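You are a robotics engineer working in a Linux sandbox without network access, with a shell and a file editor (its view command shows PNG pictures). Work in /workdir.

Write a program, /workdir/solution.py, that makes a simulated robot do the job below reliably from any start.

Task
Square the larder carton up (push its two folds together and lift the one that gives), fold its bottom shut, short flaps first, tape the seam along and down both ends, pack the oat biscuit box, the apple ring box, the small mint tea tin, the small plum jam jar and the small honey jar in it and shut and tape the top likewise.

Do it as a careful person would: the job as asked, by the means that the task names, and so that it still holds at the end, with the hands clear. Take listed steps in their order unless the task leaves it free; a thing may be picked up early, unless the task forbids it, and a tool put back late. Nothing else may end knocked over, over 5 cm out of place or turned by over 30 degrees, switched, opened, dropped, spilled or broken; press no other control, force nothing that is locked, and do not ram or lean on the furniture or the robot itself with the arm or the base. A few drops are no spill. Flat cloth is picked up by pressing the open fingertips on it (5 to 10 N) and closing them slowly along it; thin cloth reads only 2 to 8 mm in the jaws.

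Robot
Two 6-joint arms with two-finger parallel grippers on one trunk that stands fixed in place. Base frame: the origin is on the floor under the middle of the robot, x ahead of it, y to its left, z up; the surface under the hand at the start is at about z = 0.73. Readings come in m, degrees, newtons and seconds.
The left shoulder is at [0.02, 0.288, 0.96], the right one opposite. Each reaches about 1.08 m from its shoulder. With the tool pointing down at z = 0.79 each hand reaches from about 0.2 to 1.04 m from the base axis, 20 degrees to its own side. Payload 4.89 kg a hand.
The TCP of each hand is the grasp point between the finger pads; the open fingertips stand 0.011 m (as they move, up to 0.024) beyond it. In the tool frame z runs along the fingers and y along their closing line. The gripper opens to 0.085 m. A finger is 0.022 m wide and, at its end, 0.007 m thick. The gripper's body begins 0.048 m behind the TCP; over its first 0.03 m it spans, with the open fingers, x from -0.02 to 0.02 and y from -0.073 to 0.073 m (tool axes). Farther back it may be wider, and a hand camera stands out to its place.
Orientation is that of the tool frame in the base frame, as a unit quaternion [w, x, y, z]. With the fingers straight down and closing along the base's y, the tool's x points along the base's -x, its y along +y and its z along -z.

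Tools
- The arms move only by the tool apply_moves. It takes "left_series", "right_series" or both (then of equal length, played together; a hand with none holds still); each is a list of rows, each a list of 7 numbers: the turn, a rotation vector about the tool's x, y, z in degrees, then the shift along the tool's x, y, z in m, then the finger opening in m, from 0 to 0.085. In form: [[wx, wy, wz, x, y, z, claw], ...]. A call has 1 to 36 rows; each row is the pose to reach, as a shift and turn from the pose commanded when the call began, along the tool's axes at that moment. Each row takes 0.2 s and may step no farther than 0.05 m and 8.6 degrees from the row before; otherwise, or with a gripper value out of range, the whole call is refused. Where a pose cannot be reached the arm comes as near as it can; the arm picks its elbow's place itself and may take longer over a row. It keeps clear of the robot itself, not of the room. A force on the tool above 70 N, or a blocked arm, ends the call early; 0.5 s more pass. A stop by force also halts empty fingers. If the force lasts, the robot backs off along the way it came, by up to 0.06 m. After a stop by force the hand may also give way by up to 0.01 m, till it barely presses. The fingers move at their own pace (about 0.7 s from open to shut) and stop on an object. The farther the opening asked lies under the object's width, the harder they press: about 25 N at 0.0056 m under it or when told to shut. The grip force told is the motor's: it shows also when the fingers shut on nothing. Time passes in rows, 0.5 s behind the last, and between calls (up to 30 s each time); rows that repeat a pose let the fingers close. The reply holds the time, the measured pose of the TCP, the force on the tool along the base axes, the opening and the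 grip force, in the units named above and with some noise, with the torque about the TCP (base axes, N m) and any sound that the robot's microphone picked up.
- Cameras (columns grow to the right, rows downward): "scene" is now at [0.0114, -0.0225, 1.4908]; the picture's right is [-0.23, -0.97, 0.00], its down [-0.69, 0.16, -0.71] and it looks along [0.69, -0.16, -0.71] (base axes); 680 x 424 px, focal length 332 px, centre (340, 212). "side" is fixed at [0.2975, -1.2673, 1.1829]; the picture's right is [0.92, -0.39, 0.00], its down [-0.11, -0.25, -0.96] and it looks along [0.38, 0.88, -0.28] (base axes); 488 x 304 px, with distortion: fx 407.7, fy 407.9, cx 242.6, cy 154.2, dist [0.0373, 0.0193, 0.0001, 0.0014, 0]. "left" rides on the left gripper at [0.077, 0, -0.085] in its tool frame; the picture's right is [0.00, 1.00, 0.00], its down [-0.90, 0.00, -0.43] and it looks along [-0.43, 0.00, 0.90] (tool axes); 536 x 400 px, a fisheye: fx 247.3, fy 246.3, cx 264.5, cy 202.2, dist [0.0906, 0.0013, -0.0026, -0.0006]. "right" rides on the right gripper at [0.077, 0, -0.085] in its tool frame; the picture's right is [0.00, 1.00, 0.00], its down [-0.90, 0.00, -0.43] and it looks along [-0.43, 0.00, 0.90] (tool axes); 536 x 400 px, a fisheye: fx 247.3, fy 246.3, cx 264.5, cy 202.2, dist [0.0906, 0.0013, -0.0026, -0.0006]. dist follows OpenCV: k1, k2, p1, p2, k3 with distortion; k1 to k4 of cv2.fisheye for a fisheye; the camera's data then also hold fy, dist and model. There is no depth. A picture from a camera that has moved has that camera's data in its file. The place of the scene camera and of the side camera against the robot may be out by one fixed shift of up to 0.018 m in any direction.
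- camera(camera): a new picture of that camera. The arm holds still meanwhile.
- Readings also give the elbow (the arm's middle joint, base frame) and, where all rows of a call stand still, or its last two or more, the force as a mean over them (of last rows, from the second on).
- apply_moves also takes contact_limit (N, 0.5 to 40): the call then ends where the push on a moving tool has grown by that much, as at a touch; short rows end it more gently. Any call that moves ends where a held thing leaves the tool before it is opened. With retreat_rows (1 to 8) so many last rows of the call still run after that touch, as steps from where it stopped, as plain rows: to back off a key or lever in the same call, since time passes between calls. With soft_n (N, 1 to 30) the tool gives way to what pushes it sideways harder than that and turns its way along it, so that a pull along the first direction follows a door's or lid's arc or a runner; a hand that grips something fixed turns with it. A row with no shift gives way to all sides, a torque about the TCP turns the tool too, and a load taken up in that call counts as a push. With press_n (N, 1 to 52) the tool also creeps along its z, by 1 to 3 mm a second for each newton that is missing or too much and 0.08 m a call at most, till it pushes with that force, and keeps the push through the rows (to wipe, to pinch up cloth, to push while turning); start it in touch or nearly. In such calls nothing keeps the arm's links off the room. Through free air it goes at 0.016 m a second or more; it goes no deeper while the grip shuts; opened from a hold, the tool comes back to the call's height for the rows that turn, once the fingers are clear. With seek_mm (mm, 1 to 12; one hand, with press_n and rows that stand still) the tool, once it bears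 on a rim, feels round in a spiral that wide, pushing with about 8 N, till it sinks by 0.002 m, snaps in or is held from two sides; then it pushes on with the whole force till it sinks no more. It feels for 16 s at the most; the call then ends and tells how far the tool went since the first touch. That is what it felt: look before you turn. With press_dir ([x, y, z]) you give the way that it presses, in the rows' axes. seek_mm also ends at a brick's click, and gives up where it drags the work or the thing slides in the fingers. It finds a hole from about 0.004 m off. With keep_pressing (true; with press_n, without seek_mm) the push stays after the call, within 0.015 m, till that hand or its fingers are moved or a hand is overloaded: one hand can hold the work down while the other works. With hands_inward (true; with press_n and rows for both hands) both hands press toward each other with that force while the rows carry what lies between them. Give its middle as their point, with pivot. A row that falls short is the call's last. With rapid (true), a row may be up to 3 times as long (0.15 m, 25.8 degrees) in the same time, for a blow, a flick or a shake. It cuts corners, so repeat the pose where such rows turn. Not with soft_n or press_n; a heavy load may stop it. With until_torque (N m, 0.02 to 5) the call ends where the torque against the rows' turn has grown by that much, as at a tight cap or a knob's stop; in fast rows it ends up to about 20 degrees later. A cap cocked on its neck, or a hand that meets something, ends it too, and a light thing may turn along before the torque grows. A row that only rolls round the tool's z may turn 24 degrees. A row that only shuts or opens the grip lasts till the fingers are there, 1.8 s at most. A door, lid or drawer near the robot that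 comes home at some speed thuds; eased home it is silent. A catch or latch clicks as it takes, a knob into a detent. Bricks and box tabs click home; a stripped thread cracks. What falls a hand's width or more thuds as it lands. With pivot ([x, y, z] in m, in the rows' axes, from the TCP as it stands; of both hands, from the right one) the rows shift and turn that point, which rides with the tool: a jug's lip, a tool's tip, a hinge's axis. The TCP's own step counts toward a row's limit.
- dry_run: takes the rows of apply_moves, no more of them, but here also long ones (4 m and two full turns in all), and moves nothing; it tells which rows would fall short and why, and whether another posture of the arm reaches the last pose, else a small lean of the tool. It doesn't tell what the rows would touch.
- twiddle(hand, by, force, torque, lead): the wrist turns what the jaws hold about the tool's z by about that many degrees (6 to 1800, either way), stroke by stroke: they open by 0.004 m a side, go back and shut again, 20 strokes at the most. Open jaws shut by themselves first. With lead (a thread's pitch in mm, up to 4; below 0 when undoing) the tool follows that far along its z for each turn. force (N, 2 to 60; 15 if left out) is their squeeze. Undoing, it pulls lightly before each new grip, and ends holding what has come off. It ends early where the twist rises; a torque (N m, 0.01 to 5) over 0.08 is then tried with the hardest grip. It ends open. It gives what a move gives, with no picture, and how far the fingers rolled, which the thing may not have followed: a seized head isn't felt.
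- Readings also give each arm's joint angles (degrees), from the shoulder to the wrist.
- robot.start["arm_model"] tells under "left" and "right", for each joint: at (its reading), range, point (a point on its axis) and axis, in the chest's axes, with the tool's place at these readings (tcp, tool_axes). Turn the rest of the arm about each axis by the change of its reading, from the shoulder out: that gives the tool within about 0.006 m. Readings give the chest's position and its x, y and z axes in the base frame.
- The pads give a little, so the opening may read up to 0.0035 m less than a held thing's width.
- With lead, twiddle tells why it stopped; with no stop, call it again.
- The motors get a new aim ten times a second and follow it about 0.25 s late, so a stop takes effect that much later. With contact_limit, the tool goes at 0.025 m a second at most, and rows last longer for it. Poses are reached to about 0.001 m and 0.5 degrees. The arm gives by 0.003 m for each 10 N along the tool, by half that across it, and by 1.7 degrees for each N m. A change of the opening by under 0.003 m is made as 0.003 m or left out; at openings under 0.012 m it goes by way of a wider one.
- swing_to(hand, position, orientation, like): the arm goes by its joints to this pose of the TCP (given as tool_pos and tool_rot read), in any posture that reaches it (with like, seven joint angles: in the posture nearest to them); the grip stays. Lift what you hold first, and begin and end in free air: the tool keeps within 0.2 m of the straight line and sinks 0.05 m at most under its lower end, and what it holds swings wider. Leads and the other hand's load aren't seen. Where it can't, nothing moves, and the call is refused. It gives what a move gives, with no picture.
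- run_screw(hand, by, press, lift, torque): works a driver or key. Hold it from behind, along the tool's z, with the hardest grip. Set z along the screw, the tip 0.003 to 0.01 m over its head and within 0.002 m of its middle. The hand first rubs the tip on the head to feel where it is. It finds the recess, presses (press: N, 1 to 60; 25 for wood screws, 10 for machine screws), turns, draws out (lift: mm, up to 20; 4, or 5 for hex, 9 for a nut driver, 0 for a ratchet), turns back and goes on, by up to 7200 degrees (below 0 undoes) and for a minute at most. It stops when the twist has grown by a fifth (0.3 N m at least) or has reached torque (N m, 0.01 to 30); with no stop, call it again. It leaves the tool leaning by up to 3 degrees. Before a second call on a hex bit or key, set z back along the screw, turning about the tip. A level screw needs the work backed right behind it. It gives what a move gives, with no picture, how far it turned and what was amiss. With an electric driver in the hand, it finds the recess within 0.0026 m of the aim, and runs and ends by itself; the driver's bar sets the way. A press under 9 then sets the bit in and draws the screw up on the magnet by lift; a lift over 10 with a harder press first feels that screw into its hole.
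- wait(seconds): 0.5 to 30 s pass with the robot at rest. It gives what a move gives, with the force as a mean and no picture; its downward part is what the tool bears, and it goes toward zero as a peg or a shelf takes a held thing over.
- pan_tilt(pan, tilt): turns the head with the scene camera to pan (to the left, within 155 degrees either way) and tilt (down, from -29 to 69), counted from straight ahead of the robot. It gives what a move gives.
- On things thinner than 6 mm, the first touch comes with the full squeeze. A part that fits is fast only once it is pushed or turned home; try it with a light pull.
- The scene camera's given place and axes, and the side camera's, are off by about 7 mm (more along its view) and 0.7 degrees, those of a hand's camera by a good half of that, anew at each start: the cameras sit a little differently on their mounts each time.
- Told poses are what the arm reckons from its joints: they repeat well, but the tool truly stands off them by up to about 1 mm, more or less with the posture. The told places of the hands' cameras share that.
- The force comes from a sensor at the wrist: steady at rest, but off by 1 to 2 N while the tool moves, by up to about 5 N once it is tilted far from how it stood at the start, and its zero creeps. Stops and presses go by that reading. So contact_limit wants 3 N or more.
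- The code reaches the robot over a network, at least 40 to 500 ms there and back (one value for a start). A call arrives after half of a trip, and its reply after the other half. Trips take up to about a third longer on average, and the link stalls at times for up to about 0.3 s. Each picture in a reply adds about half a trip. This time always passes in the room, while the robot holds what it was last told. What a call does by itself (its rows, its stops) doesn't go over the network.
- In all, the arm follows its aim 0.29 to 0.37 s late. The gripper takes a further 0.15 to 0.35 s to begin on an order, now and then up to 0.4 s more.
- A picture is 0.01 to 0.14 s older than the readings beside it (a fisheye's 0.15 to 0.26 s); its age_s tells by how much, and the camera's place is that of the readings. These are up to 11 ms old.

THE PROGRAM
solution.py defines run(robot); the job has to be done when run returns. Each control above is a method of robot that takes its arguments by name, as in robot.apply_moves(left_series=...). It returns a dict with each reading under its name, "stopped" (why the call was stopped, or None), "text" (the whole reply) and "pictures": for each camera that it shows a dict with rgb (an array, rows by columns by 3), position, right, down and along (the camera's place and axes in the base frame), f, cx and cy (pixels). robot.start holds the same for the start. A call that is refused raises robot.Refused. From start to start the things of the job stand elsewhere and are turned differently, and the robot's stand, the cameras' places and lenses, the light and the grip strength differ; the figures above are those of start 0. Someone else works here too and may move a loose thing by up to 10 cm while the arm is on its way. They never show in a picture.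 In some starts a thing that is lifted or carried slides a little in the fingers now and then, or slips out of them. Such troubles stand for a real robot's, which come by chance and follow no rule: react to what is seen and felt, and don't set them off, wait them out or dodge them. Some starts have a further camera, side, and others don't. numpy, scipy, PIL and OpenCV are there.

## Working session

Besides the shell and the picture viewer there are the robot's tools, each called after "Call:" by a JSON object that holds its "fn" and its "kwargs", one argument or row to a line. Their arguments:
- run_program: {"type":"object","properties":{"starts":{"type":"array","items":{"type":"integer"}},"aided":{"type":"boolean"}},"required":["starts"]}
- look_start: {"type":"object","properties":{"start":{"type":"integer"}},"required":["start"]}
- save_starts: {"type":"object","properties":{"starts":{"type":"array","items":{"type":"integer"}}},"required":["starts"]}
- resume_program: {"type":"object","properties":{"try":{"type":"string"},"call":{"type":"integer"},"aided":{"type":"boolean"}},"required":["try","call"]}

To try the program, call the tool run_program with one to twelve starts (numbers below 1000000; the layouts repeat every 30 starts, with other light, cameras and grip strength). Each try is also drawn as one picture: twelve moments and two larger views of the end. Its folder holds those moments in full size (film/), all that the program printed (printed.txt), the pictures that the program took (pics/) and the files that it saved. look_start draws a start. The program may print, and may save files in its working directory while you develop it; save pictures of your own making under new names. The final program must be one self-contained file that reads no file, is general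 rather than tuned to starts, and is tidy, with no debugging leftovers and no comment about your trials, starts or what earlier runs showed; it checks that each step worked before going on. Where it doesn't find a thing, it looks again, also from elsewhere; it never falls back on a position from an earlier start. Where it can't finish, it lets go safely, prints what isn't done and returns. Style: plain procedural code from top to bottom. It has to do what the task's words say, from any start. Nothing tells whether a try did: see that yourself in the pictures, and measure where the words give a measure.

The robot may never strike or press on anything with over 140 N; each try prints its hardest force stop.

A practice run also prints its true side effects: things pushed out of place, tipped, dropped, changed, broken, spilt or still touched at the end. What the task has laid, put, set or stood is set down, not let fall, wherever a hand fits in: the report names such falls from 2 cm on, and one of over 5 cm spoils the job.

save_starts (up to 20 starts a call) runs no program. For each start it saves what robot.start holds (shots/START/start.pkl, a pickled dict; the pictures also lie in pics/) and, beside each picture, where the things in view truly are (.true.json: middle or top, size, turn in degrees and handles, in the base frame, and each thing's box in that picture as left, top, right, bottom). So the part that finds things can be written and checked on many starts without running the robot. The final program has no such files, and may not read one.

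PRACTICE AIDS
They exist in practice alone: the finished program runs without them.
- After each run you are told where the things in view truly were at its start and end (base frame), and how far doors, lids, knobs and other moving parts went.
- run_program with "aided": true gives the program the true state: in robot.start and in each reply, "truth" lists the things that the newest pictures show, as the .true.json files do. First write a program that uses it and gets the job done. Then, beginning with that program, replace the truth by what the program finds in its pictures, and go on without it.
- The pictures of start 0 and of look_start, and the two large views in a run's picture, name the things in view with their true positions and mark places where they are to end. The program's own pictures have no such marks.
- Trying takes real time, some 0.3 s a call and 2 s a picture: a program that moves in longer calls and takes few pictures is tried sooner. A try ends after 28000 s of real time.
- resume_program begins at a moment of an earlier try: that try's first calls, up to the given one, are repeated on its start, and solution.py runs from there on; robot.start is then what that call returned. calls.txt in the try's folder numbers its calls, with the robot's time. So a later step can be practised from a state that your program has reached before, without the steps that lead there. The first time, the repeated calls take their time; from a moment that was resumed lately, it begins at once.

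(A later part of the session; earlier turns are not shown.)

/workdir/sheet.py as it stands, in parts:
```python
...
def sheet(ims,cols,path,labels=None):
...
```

```bash
cd /workdir && cat src/f_pack.py
```

```text
# ---------------------------------------------------------------- packing

def over_carton(point):
    return np.all(np.abs((point[:2] - STATE['carton'][:2]) @ rot(UP, STATE['carton'][2])[:2, :2]) < [HALF_X, HALF_Y])


def glance_at_goods(names, spot, swivel):
    """Look down on a spot and note which of these goods show there, outside the carton. Gives the first of them or None."""
    view = look('right', A([*spot[:2], TABLE + 0.06]), 0.26, swivel)
    seen = find_goods(blotted(view, placed(corners_of(standing_carton('top')), STATE['carton'])), names, spot)
    note('goods', {n: (t['pose'], t['stand'], t['size'][2], t['score']) for n, t in seen.items()})
    for name, thing in seen.items():
        if thing['score'] > 0.75 or thing['coloured'] and name not in STATE['goods']:
            STATE['goods'][name], STATE['last seen'][name] = thing, thing['pose']
    return seen.get(names[0])


def look_at_goods(names):
    """Find the first of these goods in the middle of a picture: where it last was, or else in widening rings.

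    A doubtful match is taken only when no sure one turns up.
    """
    last, centred = STATE['last seen'][names[0]], []
    rings = [last + radius * rot(UP, angle) @ X for radius in (0.17, 0.36) for angle in range(0, 360, 60)]
    for spot, swivel in [(last, 35), (last, -80)] + [(spot, 35) for spot in rings if distance_to(STATE['table']['top'], spot) < 0.02]:
        for _ in range(2):
            thing = glance_at_goods(names, spot, swivel)
            if thing is None:
                break
            if apart(thing, {'pose': spot}) < 0.05:
                if thing['score'] > (0.62 if thing['coloured'] else 0.75):
                    return thing
                centred.append(thing)
            spot = thing['pose']
    if not centred:
        raise Failed(f'the {names[0]} is not to be seen')
    return max(centred, key=lambda thing: thing['score'])


def room(hand, aim, name):
    """The least gap from the hand and the arm to the table, the carton, the leaflet and the goods but this one."""
    half = aim[2] / 2
    profile = (0.009, beyond(aim[2])), (0.009, 0.003), (0.02, -0.014), (0.031, -0.028)
    fingers = [box([-0.011, 0, 0.011], [-half - out, half + out], [z]) for out, z in profile]
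    own = np.vstack([*fingers, box([-0.018, 0.018], [-0.07, 0.07], [-0.08]), box([-0.058, 0.06, 0.1], [-0.018, 0.018], [-0.088, -0.115])])
    bends = np.vstack([skeleton(hand, joints_for(hand, *aim[:2]))[0][:-1], aim[0] - 0.135 * aim[1][:, 2]])
    points = np.vstack([aim[0] + own @ aim[1].T, *np.linspace(bends[:-1], bends[1:], 8)])
    gaps = [np.hypot(distance_to(STATE['table']['leaflet'], points), np.maximum(0, points[:, 2] - TABLE - 0.27)),
            np.append([1] * 12, points[12:, 2] - TABLE - BOARD / 2)]
    carton = {'pose': STATE['carton'], 'size': A([2 * HALF_X + 0.016, 2 * HALF_Y + 0.016, 0.18]), 'stand': 0, 'turn': 90}
    for other in [carton] + [other for other in STATE['goods'].values() if other['name'] != name]:
        local = np.abs((points - placed([0, 0, 0], other['pose'])) @ rot(UP, other['pose'][2]))
        if not other['turn']:
            local = np.outer(np.hypot(local[:, 0], local[:, 1]), X) + local * UP
        gaps.append(np.linalg.norm(np.maximum(local - other['size'] * [0.5, 0.5, 1] - other['stand'] * UP, 0), axis=1))
    return np.min(np.min(gaps, axis=0) - np.append(np.zeros(len(own)), [0.056, 0.04, 0.04, 0.04] * 8))


def width_of(thing, yaw):
    return thing['size'][0 if yaw % 180 else 1]


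def grasp_of(thing, yaw, lean, tilt=0, slack=0.02, rise=0):
    """The aim to grip a thing from this side, leaning about the jaws' closing line, with one of the holds."""
    ahead = rot(UP, thing['pose'][2] + yaw) @ X
    axes = rot(ahead, tilt) @ frame(-UP, ahead) @ rot(Y, -lean)
    tips = placed([0, 0, thing['stand'] + thing['grip'] + rise], thing['pose'])
    return tip_at(tips, axes, width_of(thing, yaw))[0], axes, min(OPEN, width_of(thing, yaw) + slack)


def grips(hand, thing, least, leans, holds, by_ends=False):
    """Each grip that is in reach and has the least room asked for, the roomiest and most upright first.

    Tilted jaws would crush a box's edges, and a shallow hold would take a jar by its lid.
    """
    yaws = range(0, 360, thing['turn'] * (1 if by_ends and 0.06 < thing['size'][0] < 0.07 else 2) or 15)
    ranked = []
    for yaw, lean, (tilt, slack, rise) in product(yaws, leans, holds):
        grip = yaw, lean, tilt, slack, rise
        aim = grasp_of(thing, *grip)
        suits = not (tilt and 'box' in thing['name'] or rise > 0 and 'jar' in thing['name'])
        if suits and reaches(hand, aim, shifted(aim, LIFT * UP)):
            gap = room(hand, aim, thing['name'])
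            if gap > least:
                awkward = 3e-4 * abs(lean) + 1e-5 * abs(joints_for(hand, *aim[:2])[5]) + 2 * (rise - slack)
                ranked.append((awkward - min(gap, 0.015), grip))
    return [grip for _, grip in sorted(ranked)]


def packing_leans(name):
    """Leans about the jaws' closing line that keep the hand's body inside the end flaps."""
    return (12, 18, 24) if PLACES[name][0] else (-8, -13, -18)


def close_on(hand, thing, yaw):
    """Shut the jaws on a thing; on a box by steps, and no farther than it resists. Tells whether it is held."""
    for squeeze in (0.005, 0.0085) if 'box' in thing['name'] else [0.008]:
        opening = width_of(thing, yaw) - squeeze
        width = set_jaws(hand, opening)
        note('grip', width, STATE['reply'][hand + '_grip_force'], force(hand))
        if width > opening + 0.001:
            return width < opening + 0.016
    return False


def pick(hand, thing, grip):
    """Grip one of the goods after a last close look. Gives its foot's place in the tool's axes."""
    name = thing['name']
    STATE['goods'].pop(name, None)
    travel(hand, (*shifted(grasp_of(thing, *grip), LIFT * UP)[:2], OPEN))
    view = snap(hand)
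    seen = max((match(view, thing, looks, thing['pose'], 0.028, min(thing['turn'], 8)) for looks in thing['looks']), key=lambda t: t['score'])
    note('close look', name, seen['pose'], seen['pose'] - thing['pose'], seen['score'], seen['stand'], grip, view=view, body=on_stand(thing['looks'][0], seen['stand']))
    if seen['score'] < 0.5 or apart(seen, thing) > 0.02:
        raise Failed(f'the {name} is no longer where it was')
    thing = seen if hand == 'right' else thing
    grasp = grasp_of(thing, *grip)
    move(hand, shifted(grasp, 0.035 * UP), step=0.02)
    if move(hand, grasp, step=0.005, touch=6):
        STATE['knocks'].append(name)
        raise Failed(f'the fingers met something on the way to the {name}')
    if not close_on(hand, thing, grip[0]):
        set_jaws(hand, grasp[2])
        raise Failed(f'the {name} is not in the jaws')
    STATE['put down'] = {hand: partial(set_down, hand, name, grasp)}
    nudge(hand, LIFT * UP, step=0.015)
    return grasp[1].T @ (placed([0, 0, thing['stand']], thing['pose']) - grasp[0])


def let_go(hand, name):
    STATE['put down'], STATE['last seen'][name] = {}, STATE[hand][0]
    set_jaws(hand, STATE['reply'][hand + '_width'] + 0.008)


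def set_down(hand, name, aim):
    """Carry the held thing to this aim, low where the way is free, and let go when it stands."""
    above, near = ((aim[0] + up * UP, aim[1], STATE[hand][2]) for up in (LIFT, 0.03))
    low = [row[hand] for row in rows_along([{hand: above}], 0.02, 6)]
    if reaches(hand, STATE[hand], *low) and all(room(hand, passed, name) > 0.035 for passed in low):
        move(hand, above, near, step=0.025, hold=2)
    else:
        travel(hand, near, max(1.0, STATE[hand][0][2]))
    if not nudge(hand, -0.048 * UP, step=0.002, touch=4):
        raise Failed(f'nothing was felt under the {name}')
    let_go(hand, name)
    nudge(hand, LIFT * UP, step=0.015)


def packing_aim(thing, foot, lean, up):
    """The aim with the thing this high over its place. Low down the hand tips toward the middle, to clear the long flaps."""
    pose = STATE['carton']
    ex = axes_of(pose)[0]
    x, side = PLACES[thing['name']]
    tilt = np.interp(up, [0.09, 0.17], [thing['aside'] * 600, 0])
    axes = rot(ex, tilt * side) @ frame(-UP, ex if x <= 0 else -ex) @ rot(Y, -lean)
    y = side * (thing['aside'] + thing['grip'] * sin(tilt))
    return placed([x, y, up + thing['size'][1] / 2 * sin(tilt)], pose, FLOOR) - axes @ foot, axes, STATE['right'][2]


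def put_in_carton(thing, foot, lean):
    name, aim = thing['name'], partial(packing_aim, thing, foot, lean)
    travel('right', aim(0.19), aim(0.2)[0][2])
    if move('right', *map(aim, (0.17, 0.13, 0.09, 0.012)), step=0.006, touch=6) and STATE['right'][0][2] > aim(0.035)[0][2]:
        raise Failed(f'the {name} met something on the way into the carton')
    nudge('right', 0.003 * (PLACES[name][1] * axes_of(STATE['carton'])[1] + UP))
    touched = nudge('right', -0.033 * UP, step=0.002, touch=4)
    note('set', name, touched, STATE['right'][0] - aim(0)[0], force('right'))
    if not touched or STATE['right'][0][2] > aim(0.03)[0][2]:
        raise Failed(f'the floor was not felt under the {name}')
    let_go('right', name)
    nudge('right', 0.025 * UP, step=0.005)
    move('right', *map(aim, (0.045, 0.09, 0.13, 0.17)), step=0.02)


def move_to_bare_table(thing, table, least, holds):
    """Set one of the goods down where the right hand can take it for packing. Tells whether there was a way."""
    name, pose = thing['name'], thing['pose']
    foot = box([-1, 0, 1], [-1, 1], [0]) * thing['size'] / 2
    spots = table['grid'][::2, ::2].reshape(-1, 3)
    spots = spots[(distance_to(~table['bare'], spots) > 0.035) & (np.linalg.norm(spots - BASE['right'], axis=1) < 0.97)]
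    places = A([[*spot[:2], pose[2] + turn] for spot in sorted(spots, key=lambda s: np.linalg.norm(s[:2] - pose[:2])) for turn in (0, 45, -45, 90, -90)])
    free = A([distance_to(~table['bare'], placed(foot, place)).min() for place in places])
    for margin, hand in product((0.027, 0.015), ('left', 'right')):
        for grip, place in product(grips(hand, thing, least, range(-64, 65, 8), holds, by_ends=True)[:12], places[free > margin][:1000]):
            there = dict(thing, pose=place, stand=0)
            aim = grasp_of(there, *grip[:2])
            if reaches(hand, aim, shifted(aim, LIFT * UP)) and room(hand, aim, name) > 0.012 and all(
                    grips('right', dict(there, pose=place + [0.01, 0.01, error]), 0.004, packing_leans(name), PLAIN) for error in (-5, 5)):
                pick(hand, thing, grip)
                set_down(hand, name, aim)
                STATE['goods'][name] = there
                park('left')
                return True
    return False


def make_way(thing, least):
    """Bring a thing within reach or, where others crowd it, move the nearest of them. Tells whether there was a way."""
    table = table_map(next(scene_views()))
    others = [other for other in STATE['goods'].values() if other['name'] != thing['name'] and apart(thing, other) < 0.12]
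    things = [thing] + sorted(others, key=partial(apart, thing))
    ways = [*product(things, (PLAIN + TIGHT, SHALLOW)), *product(things, [TILTED])]
    return any(move_to_bare_table(other, table, least, holds) for other, holds in ways)


def fell_into_carton(name):
    """Whether a thing that was last over the carton is seen in it."""
    if not over_carton(STATE['last seen'][name]):
        return False
    inside = find_goods(look('right', placed([0, 0, 0.06], STATE['carton']), 0.33), PLACES, STATE['carton'])
    return name in inside and over_carton(inside[name]['pose'])


def pack_first(names):
    """Pack the first of these goods. The fingers are given more room after each knock, and little only as a last resort."""
    for _ in range(5):
        thing = look_at_goods(names)
        for least in (0.004 + 0.0015 * len(STATE['knocks']), 0.001):
            for grip in grips('right', thing, least, packing_leans(names[0]), PLAIN + TIGHT):
                try:
                    return put_in_carton(thing, pick('right', thing, grip), grip[1])
                finally:
                    STATE['last seen'][names[0]] = STATE['right'][0]
            if make_way(thing, least):
                break
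    raise Failed(f'the {names[0]} cannot be gripped for packing')


def pack(names):
    find_carton(partial(standing_carton, 'top'))
    if fell_into_carton(names[0]):
        print(f'The {names[0]} fell into the carton and is left as it lies.')
    else:
        pack_first(names)
    STATE['goods'].pop(names[0], None)
    STATE['knocks'] = []
```

```bash
cd /workdir && cat src/g_run.py && cat rec.py && cat exp_from.py && cat sheet.py
```

```text
# ---------------------------------------------------------------- the job

def survey():
    calibrate()
    STATE['gun'] = find_on_table('tape gun', GUN, 0, 180)
    STATE['table'] = table = table_map(snap('scene'))
    STATE['work'] = choose_work_place(table, STATE['carton'])
    red = table['grid'][table['red']]
    if not len(red):
        raise Failed('the goods are not to be seen')
    STATE['last seen'] = dict.fromkeys(PLACES, min(red, key=lambda spot: np.linalg.norm(red - spot, axis=1).sum()))
    note('survey', STATE['gun'], STATE['work'], STATE['last seen']['honey jar'])


STEPS = [
    ('find the carton, the tape gun and the goods', survey),
    ('square the carton up', square_up),
    ('stand it bottom up', partial(stand_up, 'bottom')),
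    ('fold the bottom shut', partial(fold_flaps, 'bottom')),
    ('tape the bottom', partial(tape, 'bottom')),
    ('tip the carton over', tip_over),
    ('stand it top up', partial(stand_up, 'top')),
    *[('pack the ' + name, partial(pack, list(PLACES)[i:])) for i, name in enumerate(PLACES)],
    ('fold the top shut', partial(fold_flaps, 'top')),
    ('tape the top', partial(tape, 'top')),
    ('take the hands away', partial(park, 'left', 'right')),
]


def begin(robot):
    STATE.update({'robot': robot, 'reply': robot.start, 'put down': {}, 'heard': '', 'tabs': set(), 'push': 43, 'shoves': [], 'knocks': [],
                  'goods': {}, 'tint': {}, 'gun offset': np.zeros(3), 'scene shift': np.zeros(3), 'mount': {camera: np.zeros(6) for camera in ('scene', *BASE)}})
    for hand in BASE:
        STATE[hand] = (None, None, OPEN)
        STATE[hand] = read_aim(hand)


def worked(name, step):
    try:
        step()
    except (Failed, STATE['robot'].Refused) as trouble:
        print(f'{name}: {trouble}')
        return False
    return True


def lower_and_open(hand):
    nudge(hand, (TABLE - STATE[hand][0][2]) * UP, step=0.005, touch=4)
    set_jaws(hand, STATE['reply'][hand + '_width'] + 0.015)


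def withdraw(hand):
    if force(hand)[2] > 8:
        nudge(hand, 0.015 * UP, step=0.005)
    if STATE[hand][0][2] < CLEAR - 0.05:
        nudge(hand, 0.005 * UP - 0.03 * STATE[hand][1][:, 2], step=0.01)
    park(hand)


def swing_home(hand):
    position, axes, _ = parking(hand)
    STATE['reply'] = STATE['robot'].swing_to(hand=hand, position=position.tolist(), orientation=np.roll(Rotation.from_matrix(axes).as_quat(), 1).tolist(),
                                             like=np.insert(joints_for(hand, position, axes), 2, 0).tolist())
    STATE[hand] = read_aim(hand)


def back_off():
    """After a failure: put down what is held and take the hands away."""
    for hand in BASE:
        for _ in range(2):
            if hand in STATE['put down']:
                worked('put down', STATE['put down'][hand])
        if STATE['put down'].pop(hand, None):
            worked('let go', partial(lower_and_open, hand))
    for hand in BASE:
        if not worked('take the hand away', partial(withdraw, hand)):
            worked('swing the hand away', partial(swing_home, hand))


def run(robot):
    begin(robot)
    for done, (name, step) in enumerate(STEPS):
        for _ in range(6):
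            if worked(name, step):
                break
            back_off()
        else:
            print('Not done:', '; '.join(name for name, _ in STEPS[done:-1]))
            return
    print('The carton is packed and taped shut.')


def note(*args, **kw):
    pass


def checkpoint(*args, **kw):
    pass
"""Offline access to the pictures and log of a run."""
import glob, json, os, re, numpy as np
from PIL import Image
import main as M
A = np.array
def pictures(d):
    calls = [int(l.split()[0]) for l in open(d + '/calls.txt') if l.split()[-1] == 'camera']
    fs = sorted((f for f in glob.glob(d + '/pics/*.png') if not os.path.basename(f).startswith('000')), key=lambda f: int(os.path.basename(f).split('_')[0]))
    return dict(zip(calls[-len(fs):], fs))
def nums(s): return A([float(x) for x in re.findall(r'-?\d+\.?\d*(?:e-?\d+)?', s)])
def mount(d):
    for l in open(d + '/log.txt'):
        if 'calibration' in l: v = nums(l.split('calibration:')[1]); m = np.append(v[3:6] / 1000, v[6:9])
    return m
def view(f, m=np.zeros(6)):
    p = json.load(open(f[:-4] + '.json')); p['rgb'] = np.array(Image.open(f).convert('RGB'))
    M.STATE.setdefault('tint', {}); key = (os.path.dirname(f), f.rsplit('_', 1)[1])
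    if key not in M.STATE['tint']:
        g = min((g for g in glob.glob(key[0] + '/*_' + key[1]) if '/000_' not in g), key=lambda g: int(os.path.basename(g).split('_')[0]), default=f)
        M.develop(dict(p, rgb=np.array(Image.open(g).convert('RGB'))), key)
    return dict(M.remounted(M.develop(p, key), m), rgb=p['rgb'])
def entries(d, tag):
    L = open(d + '/log.txt').read().split('\n'); step = ''
    for i, l in enumerate(L):
        if l.startswith('=='): step = l[3:].split(' (')[0] if 'gun in hand' not in l else step
        m = re.match(r' +#(\d+) \d+s ' + tag + r': (.*)', l)
        if m: yield int(m.group(1)), step, m.group(2), L[i + 1]
def survey(d):
    """Redo the survey from a run's pictures; gives STATE's parts."""
    import pickle
    P = [f for _, f in sorted(pictures(d).items())]
    class R:
        i = 0
        def camera(self, camera):
            f = P[R.i]; R.i += 1; assert camera in f, (camera, f)
            p = json.load(open(f[:-4] + '.json')); p['rgb'] = np.array(Image.open(f).convert('RGB')); return {'pictures': {camera: p}}
        def pan_tilt(self, **k): pass
    M.STATE.update({'robot': R(), 'goods': {}, 'tint': {}, 'scene shift': np.zeros(3), 'mount': {c: np.zeros(6) for c in ('scene', 'left', 'right')}})
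    park, look = M.park, M.look
    M.park = lambda *a: None; M.look = lambda h, *a: M.snap(h)
    try: M.survey()
    finally: M.park, M.look = park, look
    return {k: v for k, v in M.STATE.items() if k != 'robot'}
"""Go on from a moment of a try of the final program."""
import sys
sys.path.insert(0, '/workdir')
import dev, rec, main as M
from main import *
RUN, STEP, UNTIL = '085_start162', 'tip the carton over', 'stand it top up'
EXTRA = {'carton': A([0.749, -0.35, -45.])}

def run(robot):
    S = rec.survey('/workdir/runs/' + RUN)
    dev.start(robot)
    STATE.update({**S, **EXTRA})
    try:
        M.tip_over()
    except Failed as e:
        print(e); print(STATE['reply']['text'])
        for h in BASE:
            print(h, joints_for(h, *STATE[h][:2]))
import pickle,sys,numpy as np
from PIL import Image,ImageDraw
def sheet(ims,cols,path,labels=None):
    w=max(i.width for i in ims);h=max(i.height for i in ims)
    rows=(len(ims)+cols-1)//cols
    S=Image.new('RGB',(w*cols,h*rows))
    for k,i in enumerate(ims):
        S.paste(i,((k%cols)*w,(k//cols)*h))
        if labels:
            d=ImageDraw.Draw(S); d.rectangle(((k%cols)*w,(k//cols)*h,(k%cols)*w+6*len(str(labels[k]))+6,(k//cols)*h+12),fill=(0,0,0)); d.text(((k%cols)*w+3,(k//cols)*h+1),str(labels[k]),fill=(255,255,0))
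    S.save(path)
```

```bash
cd /workdir && wc -l runs/088_start181/calls.txt && grep -n "camera" runs/088_start181/calls.txt | sed -n 1,400p | awk '{printf "%s | ", $0} END {print ""}' | cut -c1-200 | head -5; tail -n 150 runs/088_start181/calls.txt | cut -c1-140 | head -5; ls runs/088_start181/pics | grep png | tr '\n' ' '
```

```text
362 runs/088_start181/calls.txt
3:3 7.5 s camera | 5:5 14.6 s camera | 7:7 19.9 s camera | 10:10 29.1 s camera | 12:12 39.5 s camera | 13:13 43.9 s camera | 15:15 50.1 s camera | 41:41 129.2 s camera | 43:43 131.9 s camera | 55:55 1
213 788.8 s apply_moves
214 795.4 s apply_moves
215 801.6 s apply_moves
216 801.8 s camera
217 822.5 s apply_moves
000_left.png 000_right.png 000_scene.png 000_side.png 004_scene.png 007_right.png 010_right.png 014_right.png 017_scene.png 018_scene.png 021_right.png 058_right.png 061_right.png 077_right.png 079_right.png 093_right.png 117_right.png 119_right.png 127_right.png 129_right.png 137_right.png 139_left.png 176_right.png 185_right.png 186_right.png 188_right.png 202_right.png 204_right.png 217_right.png 220_right.png 223_right.png 226_right.png 228_right.png 243_right.png 245_right.png 248_scene.png 250_left.png 262_right.png 264_right.png 274_right.png 276_right.png 278_right.png 281_scene.png 282_scene.png 284_right.png 286_scene.png 287_scene.png 289_right.png 291_scene.png 292_scene.png 294_right.png 296_scene.png 297_scene.png 299_right.png 301_scene.png 302_scene.png 304_right.png 306_right.png 308_scene.png 309_scene.png 311_right.png 313_scene.png 314_scene.png 316_right.png 318_scene.png 319_scene.png 321_right.png 323_scene.png 324_scene.png 326_right.png 328_scene.png 329_scene.png 331_right.png 333_right.png 335_scene.png 336_scene.png 338_right.png 340_scene.png 341_scene.png 343_right.png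 345_scene.png 346_scene.png 348_right.png 350_scene.png 351_scene.png 353_right.png 355_scene.png 356_scene.png 358_right.png 360_right.png 362_scene.png 363_scene.png 365_right.png 367_scene.png 368_scene.png 370_right.png 372_scene.png 373_scene.png 375_right.png 377_scene.png 378_scene.png 380_right.png 382_scene.png 383_scene.png 385_right.png 387_right.png 389_scene.png 390_scene.png 392_right.png 394_scene.png 395_scene.png 397_right.png 399_scene.png 400_scene.png 402_right.png 404_scene.png 405_scene.png 407_right.png 409_scene.png 410_scene.png 
```

```bash
cd /workdir && cat > /tmp/s.py <<'E'
import sys; sys.path.insert(0,'/workdir')
from sheet import sheet
from PIL import Image
d='/workdir/runs/088_start181/pics/'
n=['223_right','226_right','228_right','243_right','245_right','248_scene','250_left','262_right','264_right','274_right','276_right','278_right']
sheet([Image.open(d+x+'.png').convert('RGB').resize((536,400)) for x in n],3,'/tmp/v.png',n)
E
python /tmp/s.py; sed -n 185,250p runs/088_start181/calls.txt | awk '{printf "%s:%s:%s ", $1,$2,$4}'
```

```text
185:694.7:camera 186:696.5:apply_moves 187:698.6:apply_moves 188:700.8:apply_moves 189:702.9:apply_moves 190:708.0:apply_moves 191:715.7:apply_moves 192:716.7:apply_moves 193:719.4:apply_moves 194:721.3:apply_moves 195:723.1:apply_moves 196:725.5:apply_moves 197:733.5:apply_moves 198:736.2:apply_moves 199:736.4:camera 200:740.8:apply_moves 201:740.9:camera 202:761.2:apply_moves 203:761.3:camera 204:768.2:apply_moves 205:768.3:camera 206:770.2:apply_moves 207:772.4:apply_moves 208:774.5:apply_moves 209:776.5:apply_moves 210:780.7:apply_moves 211:784.9:apply_moves 212:786.9:apply_moves 213:788.8:apply_moves 214:795.4:apply_moves 215:801.6:apply_moves 216:801.8:camera 217:822.5:apply_moves 218:822.6:camera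 219:824.5:apply_moves 220:826.6:apply_moves 221:828.8:apply_moves 222:830.4:apply_moves 223:832.6:apply_moves 224:834.1:apply_moves 225:841.3:apply_moves 226:846.9:apply_moves 227:847.0:camera 228:851.0:apply_moves 229:851.1:camera 230:871.3:apply_moves 231:871.4:camera 232:893.5:apply_moves 233:893.7:camera 234:894.9:camera 235:902.1:apply_moves 236:902.2:camera 237:923.9:apply_moves 238:924.0:camera 239:925.2:camera 240:932.7:apply_moves 241:932.8:camera 242:956.6:apply_moves 243:956.7:camera 244:957.8:camera 245:964.9:apply_moves 246:965.0:camera 247:985.5:apply_moves 248:985.6:camera 249:986.7:camera 250:994.0:apply_moves 
```

View /tmp/v.png

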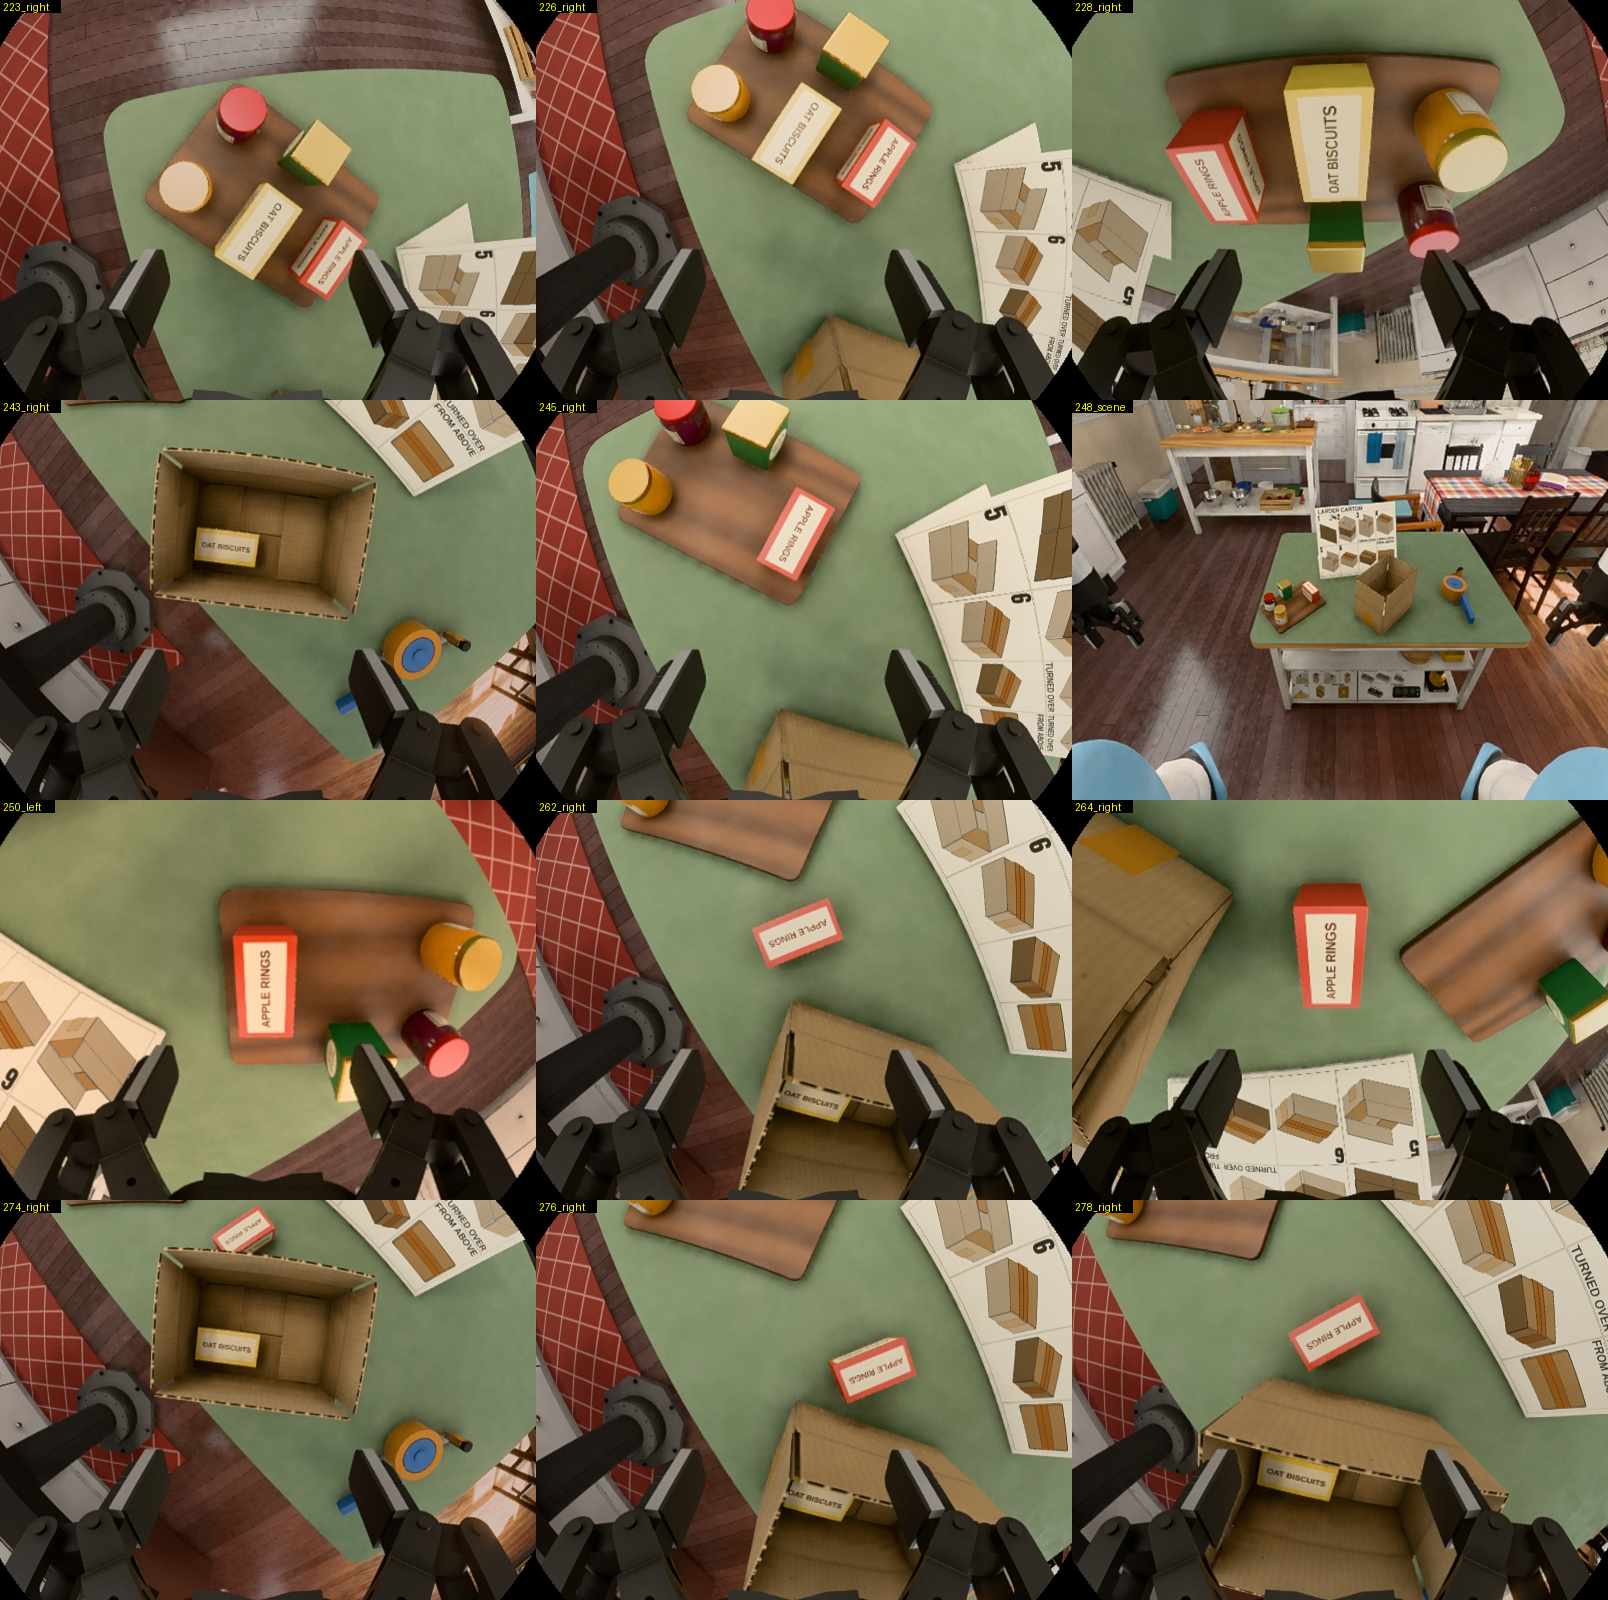

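```bash
cd /workdir && cat src/a_base.py
```

```text
"""Square a flat carton up, shut and tape its bottom, pack five groceries, shut and tape its top.

Lengths are in metres and angles in degrees. A pose on the table is (x, y, yaw). The carton's
own x runs along its seam, away from the left arm. A hand's aim is (position, axes, opening).
"""
from functools import partial
from itertools import product

import cv2
import numpy as np
from scipy.optimize import minimize
from scipy.spatial.transform import Rotation

A = np.array
X, Y, UP = np.eye(3)
TABLE = 0.73
BOARD = 0.01
CLEAR = 1.07
OPEN = 0.085
BASE = {'left': A([0.06, 0.42, 0.96]), 'right': A([0.06, -0.42, 0.96])}
JOINT_RANGE = A([[-165, 165], [-90, 107], [18, 159], [-61, 268], [15, 165], [-172, 172]])
CAMERA_IN_TOOL = A([0.077, 0, -0.085])

# The carton: inner half sizes, flaps, and the creases' distances from the middle of the walls.
HALF_X, HALF_Y, FLAP, CARD = 0.11, 0.075, 0.075, 0.0034
SHORT_CREASE, LONG_CREASE = 0.0465, 0.0505
MIDDLE = {'bottom': 0.8557, 'top': 0.7822}
FLOOR = TABLE + 2 * CARD

# The tape gun as it lies: x from handle to nose, z up from its middle.
GUN_MIDDLE = 0.029
GUN_GRIP = A([-0.053, -0.017, -0.002])
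GUN_KNOB = A([0.036, 0.008, 0.0515])
GUN_NOSE = A([0.153, -0.051, -0.029])
ROLLER = A([0.142, -0.051, -0.001])
ROLLER_RADIUS = 0.012
GUN_SLANT, GUN_TIP = 42, 54
TAB = 0.058

# The goods in packing order, with their places in the carton: along the seam, and on which side of it.
PLACES = {'oat biscuit box': (-0.049, -1), 'apple ring box': (0.054, -1), 'mint tea tin': (0.0, 1),
          'plum jam jar': (-0.067, 1), 'honey jar': (0.067, 1)}
HUES = dict(zip(PLACES, ('yellow', 'ruddy', 'green', 'ruddy', 'yellow')))
LIFT = 0.09

# Holds on the goods: the tilt across the closing line, the jaws' slack, and how much higher than usual the fingertips go.
PLAIN, TIGHT = [(0, 0.02, 0)], [(0, 0.008, 0)]
SHALLOW, TILTED = [(0, 0.02, 0.006), (0, 0.02, 0.012)], [(-20, 0.02, -0.006), (20, 0.02, -0.006)]

STATE = {}


class Failed(Exception):
    """A step did not work."""


# ---------------------------------------------------------------- geometry

def unit(v):
    return A(v, float) / np.linalg.norm(v)


def level(v):
    return unit([v[0], v[1], 0])


def cos(angle):
    return np.cos(np.radians(angle))


def sin(angle):
    return np.sin(np.radians(angle))


def rot(axis, angle):
    return Rotation.from_rotvec(unit(axis) * angle, degrees=True).as_matrix()


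def turn_between(first, second):
    return Rotation.from_matrix(first.T @ second).as_rotvec(degrees=True)


def frame(fingers, camera):
    """Tool axes with the fingers along one direction and the camera toward another."""
    z = unit(fingers)
    x = unit(camera - z * np.dot(camera, z))
    return np.column_stack([x, np.cross(z, x), z])


def placed(points, pose, height=TABLE):
    return A(points, float) @ rot(UP, pose[2]).T + [pose[0], pose[1], height]


def axes_of(pose):
    return rot(UP, pose[2]).T[:2]


def beyond(opening):
    """How far the fingertips stand beyond the TCP."""
    return np.sqrt(0.05715 ** 2 - (opening / 2 - 0.0062) ** 2) - 0.0333


def tip_at(point, axes, opening=0.0, across=(0, 0)):
    """The aim that brings the fingertips, or a point across their end, to this point."""
    return point - axes @ [*across, beyond(opening)], axes, opening


def shifted(aim, shift):
    return aim[0] + shift, aim[1], aim[2]


def joints_for(hand, position, axes):
    """The six joint angles for a tool pose, or None where the arm cannot take it."""
    side = np.sign(BASE[hand][1])
    z = axes[:, 2]
    wrist = position - 0.242 * z - BASE[hand]
    heading = np.degrees(np.arctan2(wrist[1], wrist[0]) + side * np.arcsin(min(1, 0.134 / np.hypot(*wrist[:2]))))
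    out, across = rot(UP, heading).T[:2]
    link = np.cross(across, unit(np.dot(z, across) * across - z))
    x, y = np.dot(wrist - 0.1 * link, out), wrist[2] - 0.1 * link[2]
    bend = (x * x + y * y - 0.425 ** 2 - 0.392 ** 2) / (2 * 0.425 * 0.392)
    if abs(bend) > 1:
        return None
    elbow = np.arccos(bend)
    lift = np.arctan2(x, y) - np.arctan2(0.392 * np.sin(elbow), 0.425 + 0.392 * bend)
    pitch = (lift + elbow - np.arctan2(-link[2], np.dot(link, out)) + 1.33) % (2 * np.pi) - 1.33
    roll = np.arctan2(side * np.dot(np.cross(link, axes[:, 0]), z), -np.dot(link, axes[:, 0]))
    return np.append(-side * heading, np.degrees([lift, elbow, pitch, np.arccos(-side * np.dot(z, across)), roll]))


def skeleton(hand, joints):
    """The arm's bends from the elbow to the TCP, and the tool's axes."""
    side = np.sign(BASE[hand][1])
    out, across = rot(UP, -side * joints[0]).T[:2]
    lift, forearm = joints[1], joints[1] + joints[2]
    link = cos(forearm - joints[3]) * out - sin(forearm - joints[3]) * UP
    z = -side * cos(joints[4]) * across - sin(joints[4]) * np.cross(link, across)
    limbs = [0.425 * (sin(lift) * out + cos(lift) * UP), 0.392 * (sin(forearm) * out + cos(forearm) * UP),
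             -side * 0.134 * across, 0.1 * link, 0.242 * z]
    return BASE[hand] + np.cumsum(limbs, axis=0), frame(z, rot(-side * z, joints[5]) @ -link)


def reaches(hand, *aims):
    """Whether the arm can go through these aims without a jump of its wrist."""
    before = None
    for aim in aims:
        joints = joints_for(hand, *aim[:2])
        if joints is None or np.any(joints < JOINT_RANGE[:, 0]) or np.any(joints > JOINT_RANGE[:, 1]):
            return False
        if before is not None and abs(joints[5] - before[5]) > 180:
            return False
        before = joints
    return True


def first_in_reach(hand, choices, aims_for):
    for choice in choices:
        if reaches(hand, *aims_for(choice)):
            return choice
    raise Failed(f'the {hand} hand cannot reach')


# ---------------------------------------------------------------- motion

def read_aim(hand):
    reply = STATE['reply']
    w, x, y, z = reply[hand + '_tool_rot']
    return A(reply[hand + '_tool_pos'], float), Rotation.from_quat([x, y, z, w]).as_matrix(), STATE[hand][2]


def force(hand):
    return A(STATE['reply'][hand + '_contact_force'], float)


def rows_along(way, step, turn):
    rows = [{hand: STATE[hand] for hand in way[0]}]
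    for goal in way:
        start = rows[-1]
        turns = {hand: turn_between(start[hand][1], goal[hand][1]) for hand in goal}
        count = max(max(np.linalg.norm(goal[hand][0] - start[hand][0]) / step, np.linalg.norm(turns[hand]) / turn, 1) for hand in goal)
        for share in np.linspace(0, 1, int(np.ceil(count - 1e-6)) + 1)[1:]:
            rows.append({hand: (start[hand][0] + share * (goal[hand][0] - start[hand][0]),
                                start[hand][1] @ Rotation.from_rotvec(share * turns[hand], degrees=True).as_matrix(),
                                goal[hand][2]) for hand in goal})
    return rows[1:]


def play(way, step=0.04, turn=8.0, hold=0, touch=None):
    """Take one or both hands through a list of {hand: aim}. Tells whether a touch ended it."""
    rows = rows_along(way, step, turn)
    rows += rows[-1:] * hold
    while rows:
        part, rows = rows[:36], rows[36:]
        call = {'contact_limit': touch} if touch else {}
        for hand in part[0]:
            position, axes, _ = STATE[hand]
            call[hand + '_series'] = [[*turn_between(axes, row[hand][1]).tolist(), *(axes.T @ (row[hand][0] - position)).tolist(),
                                       float(row[hand][2])] for row in part]
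        STATE['reply'] = STATE['robot'].apply_moves(**call)
        STATE.update(part[-1])
        STATE['heard'] += STATE['reply']['text'].partition('heard')[2].partition('\n')[0]
        stop = STATE['reply']['stopped']
        for hand in part[0]:
            position, axes, _ = read_aim(hand)
            slack = 0.003 if f'{hand} hand out of reach' in STATE['reply']['text'] else 0.04
            if np.linalg.norm(position - STATE[hand][0]) > slack or np.linalg.norm(turn_between(axes, STATE[hand][1])) > 10:
                stop = stop or f'the {hand} hand cannot reach'
        if stop:
            STATE.update({hand: read_aim(hand) for hand in (BASE if STATE['reply']['stopped'] else part[0])})
            if 'as much as was asked' in stop:
                return True
            if 'left the tool' not in stop:
                raise Failed(stop)
            if any(hand in stop for hand in STATE['put down']):
                STATE['put down'] = {}
                raise Failed('it slipped out of the fingers')
            done = np.argmin([sum(np.linalg.norm(row[hand][0] - STATE[hand][0]) for hand in row) for row in part])
            rows = rows_along(part[done:] + rows, step, turn)
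    return False


def move(hand, *aims, **options):
    return play([{hand: aim} for aim in aims], **options)


def nudge(hand, shift, **options):
    return move(hand, shifted(STATE[hand], shift), **options)


def set_jaws(hand, opening):
    move(hand, (*STATE[hand][:2], opening), hold=3)
    return STATE['reply'][hand + '_width']


def raised(hand, aim, height):
    """The aim brought up to a height; drawn toward the shoulder, and rolled off the wrist's stop, as far as the reach needs."""
    joints = joints_for(hand, *aim[:2])
    roll = 0 if joints is None else joints[5]
    lift = UP * max(0, height - aim[0][2])
    home = level(BASE[hand] - aim[0])
    for turn, pull in product((0, 20, -20), np.arange(0, 0.3, 0.01)):
        high = aim[0] + lift + pull * home, aim[1] @ rot(UP, turn), aim[2]
        if reaches(hand, high) and abs(joints_for(hand, *high[:2])[5] - roll) < 180:
            return high
    raise Failed(f'the {hand} hand cannot reach')


def travel(hand, aim, height=CLEAR):
    """Up, across by the joints, and down to the aim. There, in free air, any drift of the commanded pose is taken out."""
    start, end = raised(hand, STATE[hand], height), raised(hand, aim, height)
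    first, last = joints_for(hand, *start[:2]), joints_for(hand, *end[:2])
    way = [start]
    for share in np.linspace(0, 1, 120)[1:-1]:
        (*_, position), axes = skeleton(hand, first + share * (last - first))
        if np.linalg.norm(position - way[-1][0]) > 0.034 or np.linalg.norm(turn_between(way[-1][1], axes)) > 6.4:
            way.append((position, axes, aim[2]))
    move(hand, *way, end, aim, step=0.045, turn=8.4, hold=2)
    position, axes, _ = read_aim(hand)
    note('arrived', hand, (position - aim[0]) * 1000, turn_between(axes, aim[1]))
    if np.linalg.norm(position - aim[0]) > 0.0025 or np.linalg.norm(turn_between(axes, aim[1])) > 0.6:
        STATE[hand] = read_aim(hand)
        move(hand, aim, hold=2)


def parking(hand):
    return BASE[hand] * [6, 1.2, 1.15], frame(-UP, -X), OPEN


def park(*hands):
    for hand in hands:
        if np.linalg.norm(STATE[hand][0] - parking(hand)[0]) > 0.01:
            travel(hand, parking(hand))
```

```bash
cd /workdir && cat src/c_find.py; cat t_crowd2.py
```

```text
# ---------------------------------------------------------------- finding things

def scene_views():
    """Pictures from the head with the arms out of the way: as it stands, then turned aside."""
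    park('left', 'right')
    yield snap('scene')
    for pan in (-35, 10, -15):
        STATE['robot'].pan_tilt(pan=pan, tilt=45)
        yield snap('scene')


def find_on_table(name, body, yaw, turn, ahead=0.8, least=0.55):
    for view in scene_views():
        poses = [search(view, body, [ahead, y, yaw], 0.3, turn, 0.012) for y in (-0.6, -0.1)]
        pose, score = max(poses, key=lambda found: found[1])
        if score > least:
            return pose
    raise Failed(f'the {name} is not to be seen')


def fit_carton(view, shape, angles):
    fit = np.append(search(view, shape(*angles), STATE['carton'], 0.12, 24, 0.008)[0], angles)
    for gap in (10, 5, 2):
        fit = polish(lambda v: agreement(view, shape(*v[3:]), v, gap, 60) - 1e-5 * np.sum((v[3:] - angles) ** 2),
                     fit, gap * A([8e-4, 8e-4, 0.3] + [1] * len(angles)))
    return agreement(view, shape(*fit[3:]), fit), fit


def find_carton(shape, *states):
    """Look for the carton near where it last was. Each state is a guess at its shape's angles. Gives pose and angles."""
    states = states or [()]
    corners = corners_of(shape(*states[0]))
    top = corners[:, 2].max()
    for swivel in (35, -80, 150):
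        middle = placed((corners.min(0) + corners.max(0)) * [0.5, 0.5, 0], STATE['carton'], TABLE + top)
        view = look('right', middle, 0.34 - 0.45 * top, swivel)
        score, fit = max((fit_carton(view, shape, angles) for angles in states), key=lambda found: found[0])
        note('carton', fit, score, view=view, body=shape(*fit[3:]))
        if score > 0.55:
            moved = np.linalg.norm(fit[:2] - STATE['carton'][:2])
            STATE['carton'] = fit[:3]
            if moved < 0.05:
                return fit[:3], fit[3:]
    raise Failed('the carton is not as expected')


def calibrate():
    """Find how the right camera sits on its mount from three views of the flat carton."""
    for _ in range(3):
        guess = find_on_table('flat carton', FLAT_CARTON, -90, 90)
        STATE['mount']['right'] = np.zeros(6)
        views = [look('right', placed([0.074, 0, 0], guess), height, swivel) for swivel, height in ((175, 0.38), (-80, 0.36), (35, 0.31))]
        singly = [search(view, FLAT_CARTON, guess, 0.04, 6, 0.008) for view in views]
        fit = np.append(np.mean([pose for pose, _ in singly], 0), np.zeros(6))

        def together(v, gap):
            return [agreement(remounted(view, v[3:]), FLAT_CARTON, v[:3], gap) for view in views]
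        for gap in (8, 4, 2):
            fit = polish(lambda v: sum(together(v, gap)), fit, gap * A([7e-4, 7e-4, 0.2] + [7e-4] * 3 + [0.13] * 3))
        note('calibration', fit[:3], fit[3:6] * 1000, fit[6:], together(fit, 3), [s for _, s in singly])
        if all(score > max(0.35, 0.85 * alone) for score, (_, alone) in zip(together(fit, 3), singly)) and np.abs(fit[3:6]).max() < 0.02:
            STATE['carton'], STATE['mount']['right'] = fit[:3], fit[3:]
            STATE['scene shift'] = STATE['scene shift'] + np.append(fit[:2] - guess[:2], 0)
            return
    raise Failed('the views of the flat carton do not agree')


def hull_of(mask, share):
    """The convex hull of a mask's patches, without those smaller than this share of the largest."""
    _, labels, sizes, _ = cv2.connectedComponentsWithStats(mask.astype(np.uint8))
    large = (labels > 0) & (sizes[labels, 4] >= share * sizes[1:, 4].max(initial=0))
    return cv2.fillConvexPoly(np.zeros(mask.shape, np.uint8), cv2.convexHull(cv2.findNonZero(large.astype(np.uint8))), 1) > 0 if large.any() else large


def table_map(view):
    """Points on the table's plane, and which of them are table top, bare table, leaflet and red goods."""
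    grid = box(np.arange(0.3, 1.3, 0.01), np.arange(-0.9, 0.7, 0.01), [TABLE]).reshape(100, 160, 3)
    bare, white = (sample(view, layer, grid) > 0.5 for layer in ('table', 'white'))
    top = hull_of(cv2.erode(bare.astype(np.uint8), np.ones((2, 2))), 0.06)
    red = (sample(view, 'red', grid + UP * 0.06) > 0.5) & top
    return {'grid': grid, 'top': top, 'bare': bare & top, 'leaflet': hull_of(white & top, 1), 'red': red}


def distance_to(mask, points):
    """How far these points are from the marked part of the table's map."""
    distances = cv2.distanceTransform((~mask).astype(np.uint8), cv2.DIST_L2, 5) * 0.01
    cells = np.clip(np.round((points[..., :2] - [0.3, -0.9]) / 0.01), 0, A(mask.shape) - 1).astype(int)
    return distances[cells[..., 0], cells[..., 1]]


def choose_work_place(table, flat):
    """A pose for the standing carton: on the table, clear of other things, near both arms. Far out, it is turned to shorten the right arm's way."""
    local = (table['grid'] - [*flat[:2], 0]) @ rot(UP, flat[2])
    carton = (np.abs(local[..., 0] - 0.074) < 0.21) & (np.abs(local[..., 1]) < 0.15) & table['top']
    spots = table['grid'][table['bare'] | carton]
    foot = spots[:, None] + placed(box([-0.115, 0, 0.115], [-0.08, 0, 0.08], [0]), [0, 0, -45], 0)
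    tall = spots[:, None] + placed([[0.26, 0.03, 0], [0.115, 0.14, 0], [-0.115, 0.14, 0]], [0, 0, -45], 0)
    free = distance_to(table['top'] & ~table['bare'] & ~carton, foot)
    overhang = distance_to(table['top'], foot) - distance_to(~table['top'], foot)
    stretch = np.linalg.norm(spots[:, None, :2] - BASE['left'][:2], axis=2)
    lacks = [(4, overhang + 0.02), (6, overhang), (12, 0.02 - distance_to(table['leaflet'], tall)), (4, 0.07 - free), (1.2, 0.15 - free),
             (4, spots[:, :1] - 0.84), (8, spots[:, :1] - 0.89), (2, stretch - 1.02), (8, stretch - 1.1)]
    cost = np.linalg.norm(spots[:, :2] - [0.66, -0.17], axis=1) + sum(weight * np.maximum(0, lack).max(1) for weight, lack in lacks)
    spot = spots[cost.argmin(), :2]
    return np.append(spot, np.interp(spot[0], [0.83, 0.88], [-45, -50]))


"""Planning only: one good is moved among the others; how are they all packed?"""
import builtins; builtins.note=lambda *a,**k:None
import sys, numpy as np, pickle, collections, time, importlib.util
from tru import load
from data import norm
spec=importlib.util.spec_from_file_location('M',sys.argv[1]); M=importlib.util.module_from_spec(spec); spec.loader.exec_module(M)
import main as N
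C=pickle.load(open('coarse.pkl','rb')); A=np.array; S=M.STATE; N.STATE=S
def foot(t): return M.placed(M.slab(*t['size'][:2]/2,0) if t['turn'] else M.disc(0,0,.026,0),t['pose'])[:,:2].astype(np.float32)
import cv2
def clash(a,b): return cv2.intersectConvexConvex(cv2.convexHull(foot(a)*1000),cv2.convexHull(foot(b)*1000))[0]>0
tot=collections.Counter()
for k in eval(sys.argv[2]):
    s,T=load(k); t0=M.table_map(M.develop(norm(s['pictures']['scene']))); w=M.choose_work_place(t0,C[k][0]); out=[]
    for i in range(5):
        rng=np.random.default_rng(k*10+i)
        G={}
        for way in M.UPRIGHT:
            x=next(x for m,x in T.items() if m.endswith(way['name']) and 'goal' not in m); G[way['name']]=dict(way,pose=A([*x['centre'][:2],x['yaw']]),stand=0.01)
        n='oat biscuit box'
        for _ in range(200*(i>0)):
            g=dict(G[n],pose=G[n]['pose']+[*rng.uniform(-.06,.06,2),0])
            if not any(clash(g,o) for m,o in G.items() if m!=n): G[n]=g; break
        S.clear(); S.update({'carton':w,'goods':dict(G),'table':t0,'knocks':[],'last seen':{},'right':(np.zeros(3),)})
        def table_map(v):
            t=dict(t0); eye=A(s['pictures']['scene']['position'])
            def cover(P,grow=0):
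                q=eye+(P-eye)*((M.TABLE-eye[2])/(P[:,2]-eye[2]))[:,None]; im=np.zeros(t0['top'].shape,np.uint8)
                cv2.fillConvexPoly(im,cv2.convexHull(np.round((q[:,:2]-[.3,-.9])*1600)[:,::-1].astype(np.int32)),1,8,4)
                return cv2.dilate(im,np.ones((2*grow+1,)*2))>0
            b=(t0['bare']|cover(M.placed(M.corners_of(M.FLAT_CARTON),C[k][0]),2)&t0['top'])&~t0['leaflet']&~cover(M.placed(M.slab(.113,.078,0,.18),w))
            bd=next((x for m,x in T.items() if 'board' in m),None)
            if bd: b&=~cover(M.placed(M.slab(bd['size'][0]/2,bd['size'][1]/2,0,.01),[*bd['centre'][:2],bd['yaw']]))
            for o in S['goods'].values(): b&=~cover(M.placed(M.slab(*o['size'][:2]/2,0,o['size'][2]),o['pose']))
            t['bare']=b; return t
        rooms=[]; moves=[0]
        def pick(h,t,g): tot[g[2:]]+=1; rooms.append(N.room(h,M.grasp_of(t,*g),t['name'])); S['goods'].pop(t['name']); moves[0]+=1
        keep=M.table_map; M.table_map=table_map; M.scene_views=lambda:iter([0]); M.pick=pick; M.set_down=M.put_in_carton=M.park=lambda *a:None; M.look_at_goods=lambda ns:S['goods'][ns[0]]
        t=time.process_time()
        try:
            for j in range(5): M.pack_first(list(M.PLACES)[j:])
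            r=f'{moves[0]-5}/{min(rooms)*1000:.0f}'; tot[i>0,'moves']+=moves[0]-5; tot[i>0,'tight']+=min(rooms)<0.003
        except M.Failed as e: print(k,i,w,{n[:3]:t['pose'].round(3).tolist() for n,t in G.items()},{n[:3]:t['pose'].round(3).tolist() for n,t in S['goods'].items()},moves); r='FAIL-'+str(e)[4:9]; tot[i>0,'fail']+=1
        M.table_map=keep; out.append(r+(f'({time.process_time()-t:.0f}s)' if time.process_time()-t>20 else ''))
    print(k,*out,end=' | ',flush=True)
print('\n',dict(tot))
```

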